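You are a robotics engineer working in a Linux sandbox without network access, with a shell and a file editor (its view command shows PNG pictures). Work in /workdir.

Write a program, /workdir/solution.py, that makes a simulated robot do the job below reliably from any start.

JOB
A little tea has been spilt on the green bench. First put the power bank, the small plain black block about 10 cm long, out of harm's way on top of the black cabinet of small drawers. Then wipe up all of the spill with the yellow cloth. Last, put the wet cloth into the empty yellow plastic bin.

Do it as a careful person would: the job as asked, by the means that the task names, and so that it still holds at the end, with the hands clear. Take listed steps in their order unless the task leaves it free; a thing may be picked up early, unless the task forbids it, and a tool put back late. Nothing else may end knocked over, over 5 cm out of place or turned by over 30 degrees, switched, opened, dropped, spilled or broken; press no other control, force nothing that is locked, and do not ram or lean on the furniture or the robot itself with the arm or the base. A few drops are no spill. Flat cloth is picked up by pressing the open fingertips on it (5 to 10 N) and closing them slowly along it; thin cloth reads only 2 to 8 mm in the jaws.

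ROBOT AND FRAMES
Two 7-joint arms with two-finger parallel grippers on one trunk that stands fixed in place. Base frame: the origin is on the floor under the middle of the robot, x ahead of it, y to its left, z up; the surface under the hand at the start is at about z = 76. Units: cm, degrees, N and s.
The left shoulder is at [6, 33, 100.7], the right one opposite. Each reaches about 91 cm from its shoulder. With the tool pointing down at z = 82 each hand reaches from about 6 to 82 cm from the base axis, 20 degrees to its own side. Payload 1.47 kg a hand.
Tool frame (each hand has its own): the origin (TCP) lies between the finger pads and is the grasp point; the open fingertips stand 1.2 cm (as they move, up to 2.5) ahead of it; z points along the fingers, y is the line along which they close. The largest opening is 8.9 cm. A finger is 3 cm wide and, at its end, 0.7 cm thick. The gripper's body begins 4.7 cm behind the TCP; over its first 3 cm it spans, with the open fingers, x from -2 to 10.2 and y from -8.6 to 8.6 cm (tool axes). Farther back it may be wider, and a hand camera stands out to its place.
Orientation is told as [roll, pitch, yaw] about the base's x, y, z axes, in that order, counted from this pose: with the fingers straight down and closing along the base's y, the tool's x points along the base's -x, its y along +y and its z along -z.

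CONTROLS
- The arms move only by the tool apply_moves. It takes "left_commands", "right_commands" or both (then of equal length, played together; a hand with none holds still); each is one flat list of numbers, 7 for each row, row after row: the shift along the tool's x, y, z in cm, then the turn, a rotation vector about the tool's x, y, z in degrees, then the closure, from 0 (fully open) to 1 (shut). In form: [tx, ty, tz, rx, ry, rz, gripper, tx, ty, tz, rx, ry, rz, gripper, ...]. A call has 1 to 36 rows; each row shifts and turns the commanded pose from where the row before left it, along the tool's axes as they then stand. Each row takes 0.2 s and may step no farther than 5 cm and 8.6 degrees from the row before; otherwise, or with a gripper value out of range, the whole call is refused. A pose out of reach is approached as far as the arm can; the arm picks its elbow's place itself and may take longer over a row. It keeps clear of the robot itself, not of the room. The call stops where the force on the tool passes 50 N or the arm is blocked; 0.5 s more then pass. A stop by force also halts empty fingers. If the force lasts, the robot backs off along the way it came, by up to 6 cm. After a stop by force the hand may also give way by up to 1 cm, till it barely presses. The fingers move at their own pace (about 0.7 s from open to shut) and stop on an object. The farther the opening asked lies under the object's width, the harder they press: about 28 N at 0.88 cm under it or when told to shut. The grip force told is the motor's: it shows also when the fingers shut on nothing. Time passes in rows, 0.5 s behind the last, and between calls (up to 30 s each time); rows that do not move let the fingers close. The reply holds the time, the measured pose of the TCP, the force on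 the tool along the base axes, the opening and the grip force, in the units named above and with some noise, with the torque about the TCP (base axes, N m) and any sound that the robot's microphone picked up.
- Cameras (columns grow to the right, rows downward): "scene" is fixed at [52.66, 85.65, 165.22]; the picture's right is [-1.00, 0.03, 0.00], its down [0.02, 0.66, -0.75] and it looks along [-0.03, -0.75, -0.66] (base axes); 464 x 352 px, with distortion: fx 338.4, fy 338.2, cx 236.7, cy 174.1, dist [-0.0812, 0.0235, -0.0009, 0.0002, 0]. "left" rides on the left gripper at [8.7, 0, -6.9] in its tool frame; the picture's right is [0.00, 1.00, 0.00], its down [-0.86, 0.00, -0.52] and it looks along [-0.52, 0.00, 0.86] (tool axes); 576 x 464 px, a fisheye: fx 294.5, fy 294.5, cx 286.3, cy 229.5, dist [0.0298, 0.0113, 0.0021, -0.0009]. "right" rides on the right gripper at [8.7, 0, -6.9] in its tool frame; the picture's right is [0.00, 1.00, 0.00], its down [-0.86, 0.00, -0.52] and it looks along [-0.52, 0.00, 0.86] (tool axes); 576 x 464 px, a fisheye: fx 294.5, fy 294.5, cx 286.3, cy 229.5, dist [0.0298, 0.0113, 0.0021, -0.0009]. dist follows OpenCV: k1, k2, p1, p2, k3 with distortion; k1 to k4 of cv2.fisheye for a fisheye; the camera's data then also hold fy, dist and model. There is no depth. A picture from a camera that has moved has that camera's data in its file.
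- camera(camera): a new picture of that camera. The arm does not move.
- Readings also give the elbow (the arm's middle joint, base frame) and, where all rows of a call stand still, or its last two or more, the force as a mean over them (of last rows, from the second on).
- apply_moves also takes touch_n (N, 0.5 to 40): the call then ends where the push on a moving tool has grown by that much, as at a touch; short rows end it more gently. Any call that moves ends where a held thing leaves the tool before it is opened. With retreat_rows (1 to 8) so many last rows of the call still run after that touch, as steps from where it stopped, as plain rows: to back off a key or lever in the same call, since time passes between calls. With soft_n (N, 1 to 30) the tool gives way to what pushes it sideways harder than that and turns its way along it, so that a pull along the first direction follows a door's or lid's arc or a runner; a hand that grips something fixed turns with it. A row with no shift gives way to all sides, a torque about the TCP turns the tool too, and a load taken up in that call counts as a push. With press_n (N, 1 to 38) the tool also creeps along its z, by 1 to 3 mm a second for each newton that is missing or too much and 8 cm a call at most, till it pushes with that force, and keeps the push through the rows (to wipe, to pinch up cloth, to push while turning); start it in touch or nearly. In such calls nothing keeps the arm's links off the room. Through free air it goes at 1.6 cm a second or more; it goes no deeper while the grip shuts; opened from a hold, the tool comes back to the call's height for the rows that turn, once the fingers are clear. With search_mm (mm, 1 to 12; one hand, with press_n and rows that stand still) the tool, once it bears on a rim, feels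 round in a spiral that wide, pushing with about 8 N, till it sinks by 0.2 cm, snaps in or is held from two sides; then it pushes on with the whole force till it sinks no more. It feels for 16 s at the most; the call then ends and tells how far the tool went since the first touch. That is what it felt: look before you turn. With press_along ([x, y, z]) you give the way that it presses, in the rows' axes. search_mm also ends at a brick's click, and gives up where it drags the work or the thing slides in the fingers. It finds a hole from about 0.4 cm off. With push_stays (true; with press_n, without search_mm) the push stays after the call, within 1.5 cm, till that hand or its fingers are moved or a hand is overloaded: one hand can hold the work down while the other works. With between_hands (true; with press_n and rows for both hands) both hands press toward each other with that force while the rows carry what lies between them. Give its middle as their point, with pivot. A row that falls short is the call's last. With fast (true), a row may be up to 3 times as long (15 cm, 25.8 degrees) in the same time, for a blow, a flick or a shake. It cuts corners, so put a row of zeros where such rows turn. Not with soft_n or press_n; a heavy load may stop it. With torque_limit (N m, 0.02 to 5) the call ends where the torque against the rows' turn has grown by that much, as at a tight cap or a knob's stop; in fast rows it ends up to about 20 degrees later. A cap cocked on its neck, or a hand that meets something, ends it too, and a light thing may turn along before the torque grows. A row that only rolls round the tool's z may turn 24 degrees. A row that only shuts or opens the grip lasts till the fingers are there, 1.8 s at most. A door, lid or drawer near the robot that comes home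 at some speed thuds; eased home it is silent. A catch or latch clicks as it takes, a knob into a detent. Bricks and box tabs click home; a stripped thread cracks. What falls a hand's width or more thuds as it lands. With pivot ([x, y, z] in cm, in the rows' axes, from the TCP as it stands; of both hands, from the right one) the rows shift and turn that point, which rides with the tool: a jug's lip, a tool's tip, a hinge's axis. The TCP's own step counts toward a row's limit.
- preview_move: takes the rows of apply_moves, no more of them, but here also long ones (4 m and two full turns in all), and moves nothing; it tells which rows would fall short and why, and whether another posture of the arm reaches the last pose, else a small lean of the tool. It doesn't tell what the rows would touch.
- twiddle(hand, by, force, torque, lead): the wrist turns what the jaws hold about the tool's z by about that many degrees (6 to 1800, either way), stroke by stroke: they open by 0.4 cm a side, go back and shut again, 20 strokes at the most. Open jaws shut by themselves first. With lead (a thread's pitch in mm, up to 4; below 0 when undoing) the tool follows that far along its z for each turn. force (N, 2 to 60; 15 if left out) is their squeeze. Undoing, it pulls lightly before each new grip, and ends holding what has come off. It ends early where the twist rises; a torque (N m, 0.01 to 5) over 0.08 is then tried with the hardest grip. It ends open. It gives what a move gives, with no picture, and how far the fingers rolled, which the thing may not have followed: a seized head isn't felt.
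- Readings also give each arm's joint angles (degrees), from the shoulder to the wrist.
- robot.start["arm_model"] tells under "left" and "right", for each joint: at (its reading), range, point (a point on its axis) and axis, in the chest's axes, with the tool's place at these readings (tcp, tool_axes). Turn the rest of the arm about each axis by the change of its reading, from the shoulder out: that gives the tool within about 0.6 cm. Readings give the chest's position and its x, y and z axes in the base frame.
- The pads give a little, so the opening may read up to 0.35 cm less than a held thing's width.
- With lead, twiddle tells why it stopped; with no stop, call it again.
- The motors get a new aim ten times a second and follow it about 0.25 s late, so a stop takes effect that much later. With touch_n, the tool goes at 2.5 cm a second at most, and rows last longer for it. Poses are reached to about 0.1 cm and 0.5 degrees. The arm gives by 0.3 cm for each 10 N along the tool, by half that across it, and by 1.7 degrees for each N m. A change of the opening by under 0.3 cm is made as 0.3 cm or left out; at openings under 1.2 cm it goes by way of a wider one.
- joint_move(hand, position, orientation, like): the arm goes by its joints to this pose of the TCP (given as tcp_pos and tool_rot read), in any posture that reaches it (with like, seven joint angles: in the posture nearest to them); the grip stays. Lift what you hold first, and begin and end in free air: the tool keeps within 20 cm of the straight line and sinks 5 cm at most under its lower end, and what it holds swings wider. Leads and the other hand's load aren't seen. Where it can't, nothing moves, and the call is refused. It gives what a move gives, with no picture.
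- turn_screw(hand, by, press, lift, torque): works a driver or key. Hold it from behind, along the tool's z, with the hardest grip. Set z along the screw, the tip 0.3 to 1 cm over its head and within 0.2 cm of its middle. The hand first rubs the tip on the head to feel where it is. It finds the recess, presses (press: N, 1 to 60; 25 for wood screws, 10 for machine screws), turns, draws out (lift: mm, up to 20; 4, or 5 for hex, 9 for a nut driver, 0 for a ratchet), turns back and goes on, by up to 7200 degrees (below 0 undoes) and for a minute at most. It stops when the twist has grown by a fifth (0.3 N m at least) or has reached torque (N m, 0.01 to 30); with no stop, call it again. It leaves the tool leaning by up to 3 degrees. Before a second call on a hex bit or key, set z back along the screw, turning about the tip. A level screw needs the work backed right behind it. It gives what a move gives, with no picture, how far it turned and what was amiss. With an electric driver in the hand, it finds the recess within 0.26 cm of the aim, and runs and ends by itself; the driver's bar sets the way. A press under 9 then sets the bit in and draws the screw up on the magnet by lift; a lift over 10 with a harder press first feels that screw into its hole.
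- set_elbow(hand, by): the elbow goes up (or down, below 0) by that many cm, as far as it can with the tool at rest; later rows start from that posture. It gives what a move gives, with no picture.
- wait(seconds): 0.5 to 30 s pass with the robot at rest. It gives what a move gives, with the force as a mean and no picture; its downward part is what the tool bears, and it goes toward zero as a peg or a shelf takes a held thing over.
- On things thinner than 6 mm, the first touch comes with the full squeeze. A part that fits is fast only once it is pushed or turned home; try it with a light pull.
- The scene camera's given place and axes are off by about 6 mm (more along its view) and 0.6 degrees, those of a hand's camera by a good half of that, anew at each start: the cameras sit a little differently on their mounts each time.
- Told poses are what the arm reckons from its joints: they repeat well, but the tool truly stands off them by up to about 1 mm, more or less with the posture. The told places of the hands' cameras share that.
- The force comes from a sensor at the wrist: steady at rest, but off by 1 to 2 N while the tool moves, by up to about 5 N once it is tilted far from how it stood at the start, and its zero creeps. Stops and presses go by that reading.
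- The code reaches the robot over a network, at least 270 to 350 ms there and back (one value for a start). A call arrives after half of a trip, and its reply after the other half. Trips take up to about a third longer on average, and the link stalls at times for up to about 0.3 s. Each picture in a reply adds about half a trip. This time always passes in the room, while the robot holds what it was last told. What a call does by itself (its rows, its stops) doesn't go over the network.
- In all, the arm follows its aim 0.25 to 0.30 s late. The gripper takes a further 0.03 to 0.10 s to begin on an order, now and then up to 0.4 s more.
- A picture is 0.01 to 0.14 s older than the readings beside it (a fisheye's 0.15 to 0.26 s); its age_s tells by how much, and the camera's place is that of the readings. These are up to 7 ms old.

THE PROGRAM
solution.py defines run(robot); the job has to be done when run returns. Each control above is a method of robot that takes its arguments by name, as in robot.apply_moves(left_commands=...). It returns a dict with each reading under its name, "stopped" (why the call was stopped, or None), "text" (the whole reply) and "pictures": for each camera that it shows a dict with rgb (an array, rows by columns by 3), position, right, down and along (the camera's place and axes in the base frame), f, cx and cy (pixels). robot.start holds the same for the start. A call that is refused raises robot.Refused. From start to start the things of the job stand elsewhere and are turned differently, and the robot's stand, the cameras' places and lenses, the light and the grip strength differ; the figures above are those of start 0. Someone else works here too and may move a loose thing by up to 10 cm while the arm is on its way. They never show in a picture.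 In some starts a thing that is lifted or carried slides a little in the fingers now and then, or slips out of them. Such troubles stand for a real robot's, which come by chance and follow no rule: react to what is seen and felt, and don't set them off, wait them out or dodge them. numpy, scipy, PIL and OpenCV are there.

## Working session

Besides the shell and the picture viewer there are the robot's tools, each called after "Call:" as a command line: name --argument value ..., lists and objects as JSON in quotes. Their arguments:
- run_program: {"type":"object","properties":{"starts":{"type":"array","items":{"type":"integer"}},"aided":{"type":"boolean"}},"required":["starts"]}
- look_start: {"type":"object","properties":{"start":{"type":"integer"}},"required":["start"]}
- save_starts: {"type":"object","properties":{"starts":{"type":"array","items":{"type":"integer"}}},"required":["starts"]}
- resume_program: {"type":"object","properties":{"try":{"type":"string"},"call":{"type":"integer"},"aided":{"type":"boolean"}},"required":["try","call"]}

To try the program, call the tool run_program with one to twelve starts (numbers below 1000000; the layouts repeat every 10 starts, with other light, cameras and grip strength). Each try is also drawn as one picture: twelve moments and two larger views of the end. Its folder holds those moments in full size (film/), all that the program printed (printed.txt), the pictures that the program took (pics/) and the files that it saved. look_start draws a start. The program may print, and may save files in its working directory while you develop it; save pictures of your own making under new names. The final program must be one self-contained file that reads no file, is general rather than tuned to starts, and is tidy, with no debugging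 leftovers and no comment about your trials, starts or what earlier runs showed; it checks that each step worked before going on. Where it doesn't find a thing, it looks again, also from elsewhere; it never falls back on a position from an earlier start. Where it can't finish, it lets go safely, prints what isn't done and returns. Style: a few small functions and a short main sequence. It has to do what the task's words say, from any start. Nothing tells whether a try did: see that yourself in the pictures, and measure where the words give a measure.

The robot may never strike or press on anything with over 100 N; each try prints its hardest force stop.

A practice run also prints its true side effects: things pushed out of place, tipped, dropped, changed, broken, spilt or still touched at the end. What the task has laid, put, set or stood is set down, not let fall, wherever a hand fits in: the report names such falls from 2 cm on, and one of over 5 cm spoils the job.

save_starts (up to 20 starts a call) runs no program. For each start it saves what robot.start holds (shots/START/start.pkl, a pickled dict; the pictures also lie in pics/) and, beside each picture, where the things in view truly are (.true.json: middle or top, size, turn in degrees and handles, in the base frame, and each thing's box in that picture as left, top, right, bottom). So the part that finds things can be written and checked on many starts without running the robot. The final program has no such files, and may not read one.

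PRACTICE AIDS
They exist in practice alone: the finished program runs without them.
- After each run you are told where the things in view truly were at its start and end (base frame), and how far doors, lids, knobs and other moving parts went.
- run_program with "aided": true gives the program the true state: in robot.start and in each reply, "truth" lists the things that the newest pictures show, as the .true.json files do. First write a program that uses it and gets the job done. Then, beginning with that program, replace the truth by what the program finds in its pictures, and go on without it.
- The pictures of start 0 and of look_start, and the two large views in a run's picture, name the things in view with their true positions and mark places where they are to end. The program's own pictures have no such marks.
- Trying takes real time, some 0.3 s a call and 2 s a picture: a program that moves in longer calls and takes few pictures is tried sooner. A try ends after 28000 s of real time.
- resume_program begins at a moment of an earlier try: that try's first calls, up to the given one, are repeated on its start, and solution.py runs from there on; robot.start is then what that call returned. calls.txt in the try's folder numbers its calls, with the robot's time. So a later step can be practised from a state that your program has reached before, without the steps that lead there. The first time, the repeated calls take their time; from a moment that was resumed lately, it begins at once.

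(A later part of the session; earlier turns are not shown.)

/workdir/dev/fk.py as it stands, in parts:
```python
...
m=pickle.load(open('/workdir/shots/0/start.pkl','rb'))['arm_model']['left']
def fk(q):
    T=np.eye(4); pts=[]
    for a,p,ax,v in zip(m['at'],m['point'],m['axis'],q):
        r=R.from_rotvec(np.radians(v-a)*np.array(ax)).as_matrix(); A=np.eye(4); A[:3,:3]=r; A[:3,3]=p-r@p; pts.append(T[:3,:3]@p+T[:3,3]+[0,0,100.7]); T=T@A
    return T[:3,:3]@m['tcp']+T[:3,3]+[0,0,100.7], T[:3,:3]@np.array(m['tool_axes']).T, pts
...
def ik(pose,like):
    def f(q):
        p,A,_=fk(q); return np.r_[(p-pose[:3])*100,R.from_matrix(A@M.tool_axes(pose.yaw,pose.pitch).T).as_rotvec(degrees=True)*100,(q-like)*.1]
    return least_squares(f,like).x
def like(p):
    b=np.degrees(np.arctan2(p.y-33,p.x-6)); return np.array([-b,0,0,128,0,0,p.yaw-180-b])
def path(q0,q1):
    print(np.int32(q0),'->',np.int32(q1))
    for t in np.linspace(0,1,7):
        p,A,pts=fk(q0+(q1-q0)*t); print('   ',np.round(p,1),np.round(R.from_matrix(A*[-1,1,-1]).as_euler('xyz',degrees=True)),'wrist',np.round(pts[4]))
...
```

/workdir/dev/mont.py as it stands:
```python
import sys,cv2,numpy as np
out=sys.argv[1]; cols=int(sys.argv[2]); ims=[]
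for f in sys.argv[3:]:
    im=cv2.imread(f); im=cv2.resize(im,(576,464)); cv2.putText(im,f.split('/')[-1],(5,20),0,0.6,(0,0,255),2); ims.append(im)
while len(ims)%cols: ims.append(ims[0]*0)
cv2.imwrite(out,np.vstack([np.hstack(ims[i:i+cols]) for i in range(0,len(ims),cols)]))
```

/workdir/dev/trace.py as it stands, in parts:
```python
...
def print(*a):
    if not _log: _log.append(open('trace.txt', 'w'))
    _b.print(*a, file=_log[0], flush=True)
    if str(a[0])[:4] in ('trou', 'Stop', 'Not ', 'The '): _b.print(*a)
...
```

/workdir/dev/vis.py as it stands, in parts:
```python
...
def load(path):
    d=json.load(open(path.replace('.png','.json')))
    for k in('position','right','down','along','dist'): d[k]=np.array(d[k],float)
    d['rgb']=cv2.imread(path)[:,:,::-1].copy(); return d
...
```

```bash
cd /workdir/dev && cat > /tmp/a.py <<'E'
import sys; sys.path.insert(0,'/workdir/dev')
from fk import *
P=M.Pose
for r in (48,52,56,60,64,68,72,76,80,83):
    out=[]
    for z in (79,87,100,109,113):
        for off in (0,15):
            p=P(6+r,33,z,180+off,52); q=ik(p,like(p)); e=np.linalg.norm(fk(q)[0]-p[:3])
            out.append('%4d/%3d%s'%(q[5],q[4],'*' if e>0.5 else ' '))
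    print(r,' '.join(out))
E
python3 /tmp/a.py; python3 -c "
import pickle;m=pickle.load(open('/workdir/shots/0/start.pkl','rb'))['arm_model'];print(m['left']['range'],m['right']['range'])"; grep -n "lean\|j \[" ../runs/012_start3/trace.txt | cut -c1-170 | head -40
```

```text
48  -57/  0   -54/ 25   -42/  0   -41/ 37   -11/  0    -6/ -2     7/  0    11/-14    14/  0    18/-14 
52  -52/  0   -48/ 25   -38/  0   -38/ 36   -11/  0    -7/ -3     5/  0    10/-22    12/  0    17/-20 
56  -46/  0   -43/ 25   -35/  0   -33/ 35   -11/  0     8/-84     4/  0    12/-38    11/  0    17/-29 
60  -41/  0   -38/ 25   -31/  0   -28/ 32   -10/  0     8/-80     5/  0    15/-46    11/  0    19/-36 
64  -36/  0   -32/ 24   -27/  0   -22/ 25    -8/  0    -3/  0     6/  0    15/-45    12/  0    20/-37 
68  -31/  0   -26/ 22   -22/  0   -17/ 18    -5/  0    -1/ -7     8/  0    15/-37    14/  0    21/-32 
72  -25/  0   -20/ 18   -18/  0   -12/ 12    -2/  0     2/-10    10/  0    16/-25    16/  0    22/-24 
76  -19/  0   -14/ 13   -12/  0    -7/  6     1/  0     6/-10    14/  0    19/-17    20/  0    25/-17 
80  -12/  0    -7/  7    -6/  0    -1/  1     7/  0    11/-10    19/  0    23/-13    25/  0    30/-12 
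83   -6/  0    -1/  2    -1/  0     3/ -2    11/  0    16/ -9    24/  0    29/-10    31/  0    36/ -9 
[[-175.0, 175.0], [-116.0, 118.0], [-175.0, 175.0], [-3.0, 181.0], [-175.0, 175.0], [-95.0, 178.0], [-175.0, 175.0]] [[-175.0, 175.0], [-116.0, 118.0], [-175.0, 175.0], [-3.0, 181.0], [-175.0, 175.0], [-95.0, 178.0], [-175.0, 175.0]]
1:1 t5 r n19  [36.03, -36.01, 120.03] [-0.1, 0.0, -89.9] o 8.88 F [0.3, 0.1, 0.0] j [21, -29, -16, 103, -8, 104, -85]  
2:2 t13 l n36  [50.01, 17.94, 118.03] [-0.4, 34.9, 179.5] o 8.88 F [-0.5, 0.9, -0.3] j [0, -27, 18, 120, -3, 52, 20]  
16:4 t19 l n4  [50.02, 17.93, 118.03] [-0.1, 35.0, 179.8] o 7.8 F [-0.3, 0.7, -0.1] j [0, -27, 18, 120, -3, 52, 20]  
18:5 t23 l n15  [69.96, 15.26, 87.22] [0.3, 15.1, -178.9] o 7.8 F [-0.5, 0.4, -0.2] j [2, 34, 17, 91, -20, 42, 30]  
23:7 t26 l n4  [70.25, 15.09, 82.78] [-0.3, 14.7, -174.6] o 7.8 F [-0.3, 0.4, 0.0] j [5, 38, 14, 90, -23, 39, 37]  
24:8 t29 l n10 {'touch_n': 6} [70.26, 15.09, 79.3] [0.1, 15.3, -174.5] o 7.8 F [-0.3, 0.6, 0.3] j [6, 41, 12, 91, -24, 34, 38]  
27:10 t33 l n7  [70.26, 15.05, 79.35] [0.0, 15.5, -174.5] o 4.99 F [-2.7, 1.3, 2.9] j [6, 41, 12, 91, -24, 34, 39]  
28:11 t35 l n4  [70.25, 15.08, 79.35] [0.1, 15.5, -174.5] o 4.99 F [-1.7, 0.1, 2.3] j [6, 41, 12, 92, -24, 34, 39]  
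30:12 t38 l n6  [70.27, 15.08, 84.28] [0.0, 15.3, -174.4] o 4.99 F [-0.5, 0.6, -1.6] j [5, 37, 14, 91, -22, 40, 36]  
31:13 t39 l n5  [67.88, 22.38, 84.36] [-0.2, 15.6, 170.0] o 4.99 F [-0.5, 0.4, -1.6] j [-9, 30, 20, 104, -18, 32, 12]  
32:14 t41 l n4  [67.8, 22.4, 80.84] [0.1, 15.1, 170.6] o 4.99 F [-0.4, 0.3, -1.6] j [-7, 34, 18, 104, -20, 29, 13]  
33:15 t44 l n12 {'touch_n': 5} [67.88, 22.3, 79.36] [-0.2, 15.6, 170.0] o 4.99 F [-1.0, 1.0, -0.4] j [-6, 35, 17, 104, -21, 26, 14] the force on the tool changed by as mu
34:16 t47 l n7  [67.85, 22.4, 79.36] [-0.2, 15.6, 170.0] o 7.75 F [-0.3, 0.6, 0.0] j [-6, 35, 17, 105, -21, 26, 14]  
35:17 t48 l n5  [67.9, 22.38, 87.37] [0.4, 15.6, 170.2] o 7.75 F [-0.4, 0.6, -0.4] j [-9, 27, 21, 103, -15, 36, 9]  
36:18 t50 l n4  [67.9, 22.38, 87.35] [0.4, 15.6, 170.2] o 7.75 F [-0.4, 0.5, -0.2] j [-9, 27, 21, 103, -15, 36, 9]  
38:19 t53 l n9  [69.49, 22.14, 86.79] [-0.2, 51.9, 169.9] o 7.75 F [-0.9, 1.1, -0.4] j [25, 30, -22, 124, -21, -28, 25]  
43:21 t56 l n4  [69.07, 21.82, 82.34] [-0.2, 52.0, 169.9] o 7.75 F [-0.9, 1.1, -0.5] j [28, 38, -25, 124, -18, -34, 26]  
44:22 t59 l n10 {'touch_n': 6} [69.12, 21.96, 78.83] [-0.2, 51.9, 169.4] o 7.75 F [-1.0, 1.1, -0.6] j [27, 44, -24, 121, -17, -38, 26]  
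47:24 t63 l n7  [69.16, 21.9, 78.87] [0.2, 52.2, 169.8] o 4.99 F [-1.1, 0.8, 0.1] j [27, 44, -24, 121, -16, -38, 26]  
48:25 t64 l n4  [69.16, 21.9, 78.87] [0.2, 52.2, 169.8] o 4.99 F [-1.7, 1.0, 0.8] j [27, 44, -24, 121, -16, -38, 26]  
49:26 t66 l n6  [69.19, 21.96, 83.84] [0.2, 52.1, 169.8] o 4.99 F [-0.8, 0.9, -2.1] j [27, 35, -23, 124, -20, -32, 26]  
50:27 t70 l n12  [62.49, 21.94, 112.81] [0.0, 52.1, 165.0] o 0.0 F [-0.8, 1.2, -0.6] j [-102, 25, 117, 124, -49, 19, 31] the held thing left the tool; the comman ['heard:
52:28 t72 l n3  [62.49, 21.89, 112.83] [-0.1, 52.1, 164.9] o 0.0 F [-0.8, 0.9, -0.5] j [-102, 25, 117, 124, -49, 19, 31]  
53:29 t74 l n7  [62.5, 21.89, 112.84] [-0.1, 52.1, 164.9] o 3.05 F [-0.9, 0.9, -0.5] j [-102, 25, 117, 124, -49, 19, 31]  
54:30 t77 l n6 {'touch_n': 10} [62.49, 21.92, 115.81] [-0.1, 52.1, 164.9] o 3.05 F [-0.8, 0.7, -0.6] j [-101, 27, 119, 120, -48, 25, 29]  
56:31 t79 l n4  [62.49, 21.92, 115.8] [-0.1, 52.1, 164.9] o 7.8 F [-0.8, 1.0, -0.5] j [-101, 27, 119, 120, -48, 25, 29]  
58:32 t83 l n12  [69.08, 21.82, 86.85] [0.1, 51.8, 169.5] o 7.8 F [-0.9, 1.2, -0.3] j [27, 30, -25, 125, -24, -28, 29]  
62:34 t88 l n15  [49.91, 18.01, 117.92] [0.0, 35.1, -179.7] o 7.8 F [-0.8, 1.0, -0.2] j [72, -32, -33, 117, -43, 65, 49]  
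68:36 t94 l n14  [62.42, 21.45, 86.79] [0.2, 52.2, 171.1] o 7.8 F [-0.9, 1.1, -0.3] j [2, 16, 8, 120, -165, 9, 164]  
73:38 t97 l n4  [62.15, 21.59, 82.33] [0.1, 52.0, 170.8] o 7.8 F [-0.9, 1.2, -0.5] j [-6, 22, 17, 122, -165, 16, 161]  
74:39 t100 l n10 {'touch_n': 6} [62.0, 21.57, 78.85] [0.1, 52.0, 170.8] o 7.8 F [-1.0, 1.2, -0.3] j [-20, 29, 30, 123, -162, 22, 150]  
77:41 t104 l n7  [62.02, 21.58, 78.9] [-0.5, 51.9, 170.4] o 4.99 F [-0.8, 0.9, -0.4] j [-19, 29, 29, 123, -161, 22, 150]  
78:42 t106 l n4  [62.03, 21.59, 78.9] [-0.5, 51.9, 170.4] o 4.99 F [-0.9, 1.3, -0.6] j [-19, 29, 29, 123, -161, 22, 150]  
79:43 t108 l n6  [62.01, 21.53, 83.82] [0.2, 52.1, 170.4] o 4.99 F [-0.9, 1.1, -1.9] j [-24, 23, 34, 123, -157, 16, 147]  
80:44 t112 l n12  [62.12, 21.58, 112.88] [0.3, 51.8, 165.2] o 4.99 F [-0.9, 0.8, -2.2] j [43, 6, -40, 90, -158, -34, 157]  
81:45 t114 l n12  [72.06, 8.16, 112.74] [-0.2, 52.1, 164.7] o 4.99 F [-1.3, 1.3, -2.2] j [32, 52, -56, 25, -130, -59, 174]  ['left hand out of reach, approached as far as
83:46 t116 l n3  [72.05, 8.15, 112.79] [-0.2, 52.2, 164.7] o 4.99 F [-1.0, 1.3, -2.1] j [32, 52, -56, 25, -130, -59, 174]  
84:47 t119 l n36 {'touch_n': 5} [72.03, 8.13, 109.09] [-0.3, 52.3, 164.6] o 4.99 F [-1.7, 1.1, 0.3] j [46, 45, -60, 54, -126, -46, 160] the force on the tool changed by a
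85:48 t122 l n7  [72.04, 8.15, 109.05] [0.1, 51.9, 164.9] o 7.97 F [-1.1, 1.2, -0.3] j [45, 45, -60, 53, -126, -47, 161]  ['heard: thud, thud']
86:49 t125 l n6 {'touch_n': 10} [71.95, 8.13, 112.06] [0.1, 51.9, 164.9] o 7.97 F [-1.1, 1.1, -0.5] j [39, 49, -62, 37, -124, -56, 167]  
```

```bash
cd /workdir && grep -n "reach into\|camera right\|trouble\|find_bin" runs/012_start5/trace.txt | cut -c1-200 | tail -50 | head -24; ls runs/012_start5/pics/*right.png | tr '\n' ' '; cd dev; cat > /tmp/a.py <<'E'
import sys; sys.path.insert(0,'/workdir/dev')
from fk import *
P=M.Pose
for a,b in ((P(57,10,113,164,52),P(83.5,6.7,112.8,164,52)),(P(83.5,6.7,112.8,164,52),P(50,18,118,180,35)),(P(50,18,118,180,35),P(62,30,87,178,52)),(P(62,30,113,170,52),P(80,12,112.8,165,52))):
    path(ik(a,like(a)),ik(b,like(b)))
E
python3 /tmp/a.py
```

```text
467:   best ['reach into the bin'] -> Pose(62.75 -9.63 80.20 -173.9 0.0)
469:296 camera right [('power bank', [88.7, 11.0, 107.1], -15.0), ('microfibre', [63.7, -9.3, 95.8], None), ('parts bin', [64.1, -10.3, 82.2], -85.0)]
470:297 camera right [('power bank', [88.7, 11.0, 107.1], -15.0), ('microfibre', [63.7, -9.3, 95.8], None), ('parts bin', [64.1, -10.3, 82.2], -85.0)]
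471:   find_bin  -> None
472:   find_bin  -> None
474:299 camera right [('power bank', [88.7, 11.0, 107.1], -15.0), ('microfibre', [51.6, -17.8, 117.5], None), ('parts bin', [64.1, -10.3, 82.2], -85.0)]
475:   find_bin  -> None
476:   find_bin  -> None
478:301 camera right [('power bank', [88.7, 11.0, 107.1], -15.0), ('microfibre', [37.4, -13.8, 117.2], None), ('parts bin', [64.1, -10.3, 82.2], -85.0)]
479:   find_bin  -> None
480:   find_bin  -> None
482:303 camera right [('power bank', [88.7, 11.0, 107.1], -15.0), ('microfibre', [53.5, 0.2, 117.4], None), ('parts bin', [64.1, -10.3, 82.2], -85.0)]
483:   find_bin  -> None
484:   find_bin  -> None
486:305 camera right [('power bank', [88.7, 11.0, 107.1], -15.0), ('microfibre', [55.6, -33.8, 117.6], None), ('parts bin', [64.1, -10.3, 82.2], -85.0)]
487:   find_bin  -> None
488:   find_bin  -> None
490:307 camera right [('power bank', [88.7, 11.0, 107.1], -15.0), ('microfibre', [40.2, -21.2, 116.9], None), ('parts bin', [64.1, -10.3, 82.2], -85.0)]
491:   find_bin  -> None
492:   find_bin  -> None
494:309 camera right [('power bank', [88.7, 11.0, 107.1], -15.0), ('microfibre', [39.8, -2.9, 116.9], None), ('parts bin', [64.1, -10.3, 82.2], -85.0)]
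495:   find_bin  -> None
496:   find_bin  -> None
497:trouble: the bin is nowhere to be seen
runs/012_start5/pics/000_right.png runs/012_start5/pics/098_right.png runs/012_start5/pics/142_right.png runs/012_start5/pics/144_right.png runs/012_start5/pics/147_right.png runs/012_start5/pics/148_right.png runs/012_start5/pics/150_right.png runs/012_start5/pics/152_right.png runs/012_start5/pics/154_right.png runs/012_start5/pics/157_right.png runs/012_start5/pics/159_right.png runs/012_start5/pics/161_right.png runs/012_start5/pics/171_right.png runs/012_start5/pics/173_right.png runs/012_start5/pics/185_right.png runs/012_start5/pics/186_right.png runs/012_start5/pics/188_right.png runs/012_start5/pics/190_right.png runs/012_start5/pics/192_right.png runs/012_start5/pics/194_right.png runs/012_start5/pics/197_right.png runs/012_start5/pics/199_right.png runs/012_start5/pics/208_right.png runs/012_start5/pics/218_right.png runs/012_start5/pics/219_right.png runs/012_start5/pics/221_right.png runs/012_start5/pics/223_right.png runs/012_start5/pics/225_right.png runs/012_start5/pics/227_right.png runs/012_start5/pics/229_right.png runs/012_start5/pics/232_right.png runs/012_start5/pics/241_right.png runs/012_start5/pics/250_right.png runs/012_start5/pics/251_right.png runs/012_start5/pics/253_right.png runs/012_start5/pics/255_right.png runs/012_start5/pics/257_right.png runs/012_start5/pics/259_right.png runs/012_start5/pics/261_right.png runs/012_start5/pics/264_right.png runs/012_start5/pics/273_right.png runs/012_start5/pics/282_right.png runs/012_start5/pics/283_right.png runs/012_start5/pics/285_right.png runs/012_start5/pics/288_right.png runs/012_start5/pics/290_right.png runs/012_start5/pics/292_right.png runs/012_start5/pics/294_right.png runs/012_start5/pics/296_right.png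 runs/012_start5/pics/305_right.png runs/012_start5/pics/316_right.png runs/012_start5/pics/317_right.png runs/012_start5/pics/319_right.png runs/012_start5/pics/321_right.png runs/012_start5/pics/323_right.png runs/012_start5/pics/325_right.png runs/012_start5/pics/327_right.png runs/012_start5/pics/330_right.png runs/012_start5/pics/338_right.png runs/012_start5/pics/347_right.png runs/012_start5/pics/348_right.png runs/012_start5/pics/350_right.png runs/012_start5/pics/352_right.png runs/012_start5/pics/354_right.png runs/012_start5/pics/356_right.png runs/012_start5/pics/358_right.png runs/012_start5/pics/361_right.png runs/012_start5/pics/369_right.png runs/012_start5/pics/379_right.png runs/012_start5/pics/380_right.png runs/012_start5/pics/382_right.png runs/012_start5/pics/384_right.png runs/012_start5/pics/386_right.png runs/012_start5/pics/388_right.png runs/012_start5/pics/390_right.png runs/012_start5/pics/392_right.png [ 12 -14  10 129 -17  13  23] -> [20 39 -2 59 -2 28  4]
    [ 57.  10. 113.] [  0.  52. 164.] wrist [ 35.  19. 123.]
    [ 62.1   9.3 114.9] [  2.  52. 166.] wrist [ 40.  18. 124.]
    [ 67.2   8.9 115.9] [  4.  52. 168.] wrist [ 45.  18. 125.]
    [ 72.1   8.6 116.1] [  4.  52. 169.] wrist [ 50.  17. 125.]
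    [ 76.5   8.3 115.6] [  4.  52. 168.] wrist [ 54.  16. 125.]
    [ 80.4   7.7 114.4] [  2.  52. 167.] wrist [ 57.  15. 124.]
    [ 83.5   6.7 112.8] [  0.  52. 164.] wrist [ 61.  14. 122.]
[20 39 -2 59 -2 28  4] -> [ 13 -25   8 120 -11  53  26]
    [ 83.5   6.7 112.8] [  0.  52. 164.] wrist [ 61.  14. 122.]
    [ 79.2   8.5 115.9] [  4.  49. 169.] wrist [ 57.  16. 126.]
    [ 74.1  10.1 118.2] [  5.  45. 172.] wrist [ 52.  17. 130.]
    [ 68.3  11.8 119.7] [  6.  42. 175.] wrist [ 47.  18. 133.]
    [ 62.2  13.6 120.1] [  5.  39. 176.] wrist [ 42.  19. 134.]
    [ 56.   15.6 119.6] [  3.  37. 178.] wrist [ 36.  20. 135.]
    [ 50.  18. 118.] [  0.  35. 180.] wrist [ 30.  21. 134.]
[ 13 -25   8 120 -11  53  26] -> [  4  19   0 143   2 -34   0]
    [ 50.  18. 118.] [  0.  35. 180.] wrist [ 30.  21. 134.]
    [ 55.1  17.6 112.8] [  3.  37. 178.] wrist [ 35.  22. 128.]
    [ 59.   18.2 107.3] [  5.  39. 178.] wrist [ 38.  23. 122.]
    [ 61.8  19.9 101.8] [  7.  42. 178.] wrist [ 40.  25. 115.]
    [63.2 22.6 96.4] [  7.  45. 179.] wrist [ 41.  27. 108.]
    [63.3 26.1 91.4] [  5.  49. 179.] wrist [ 40.  29. 102.]
    [62. 30. 87.] [  0.  52. 178.] wrist [38. 31. 96.]
[ 12 -14  -9 129  14  13 -19] -> [16 26  0 80  0 21  1]
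    [ 62.  30. 113.] [ -0.  52. 170.] wrist [ 38.  32. 123.]
    [ 65.5  27.4 114.1] [ -1.  52. 168.] wrist [ 42.  30. 124.]
    [ 68.9  24.6 114.7] [ -2.  52. 167.] wrist [ 45.  28. 124.]
    [ 72.1  21.5 114.8] [ -2.  52. 166.] wrist [ 48.  26. 124.]
    [ 75.   18.3 114.6] [ -2.  52. 165.] wrist [ 51.  23. 124.]
    [ 77.7  15.1 113.9] [ -1.  52. 165.] wrist [ 54.  21. 123.]
    [ 80.   12.  112.8] [  0.  52. 165.] wrist [ 57.  18. 122.]
```

```bash
cd /workdir && python3 dev/mont.py /tmp/m.png 3 runs/012_start5/pics/{142,147,150,154,159,161}_right.png
```

```text
(no output)
```

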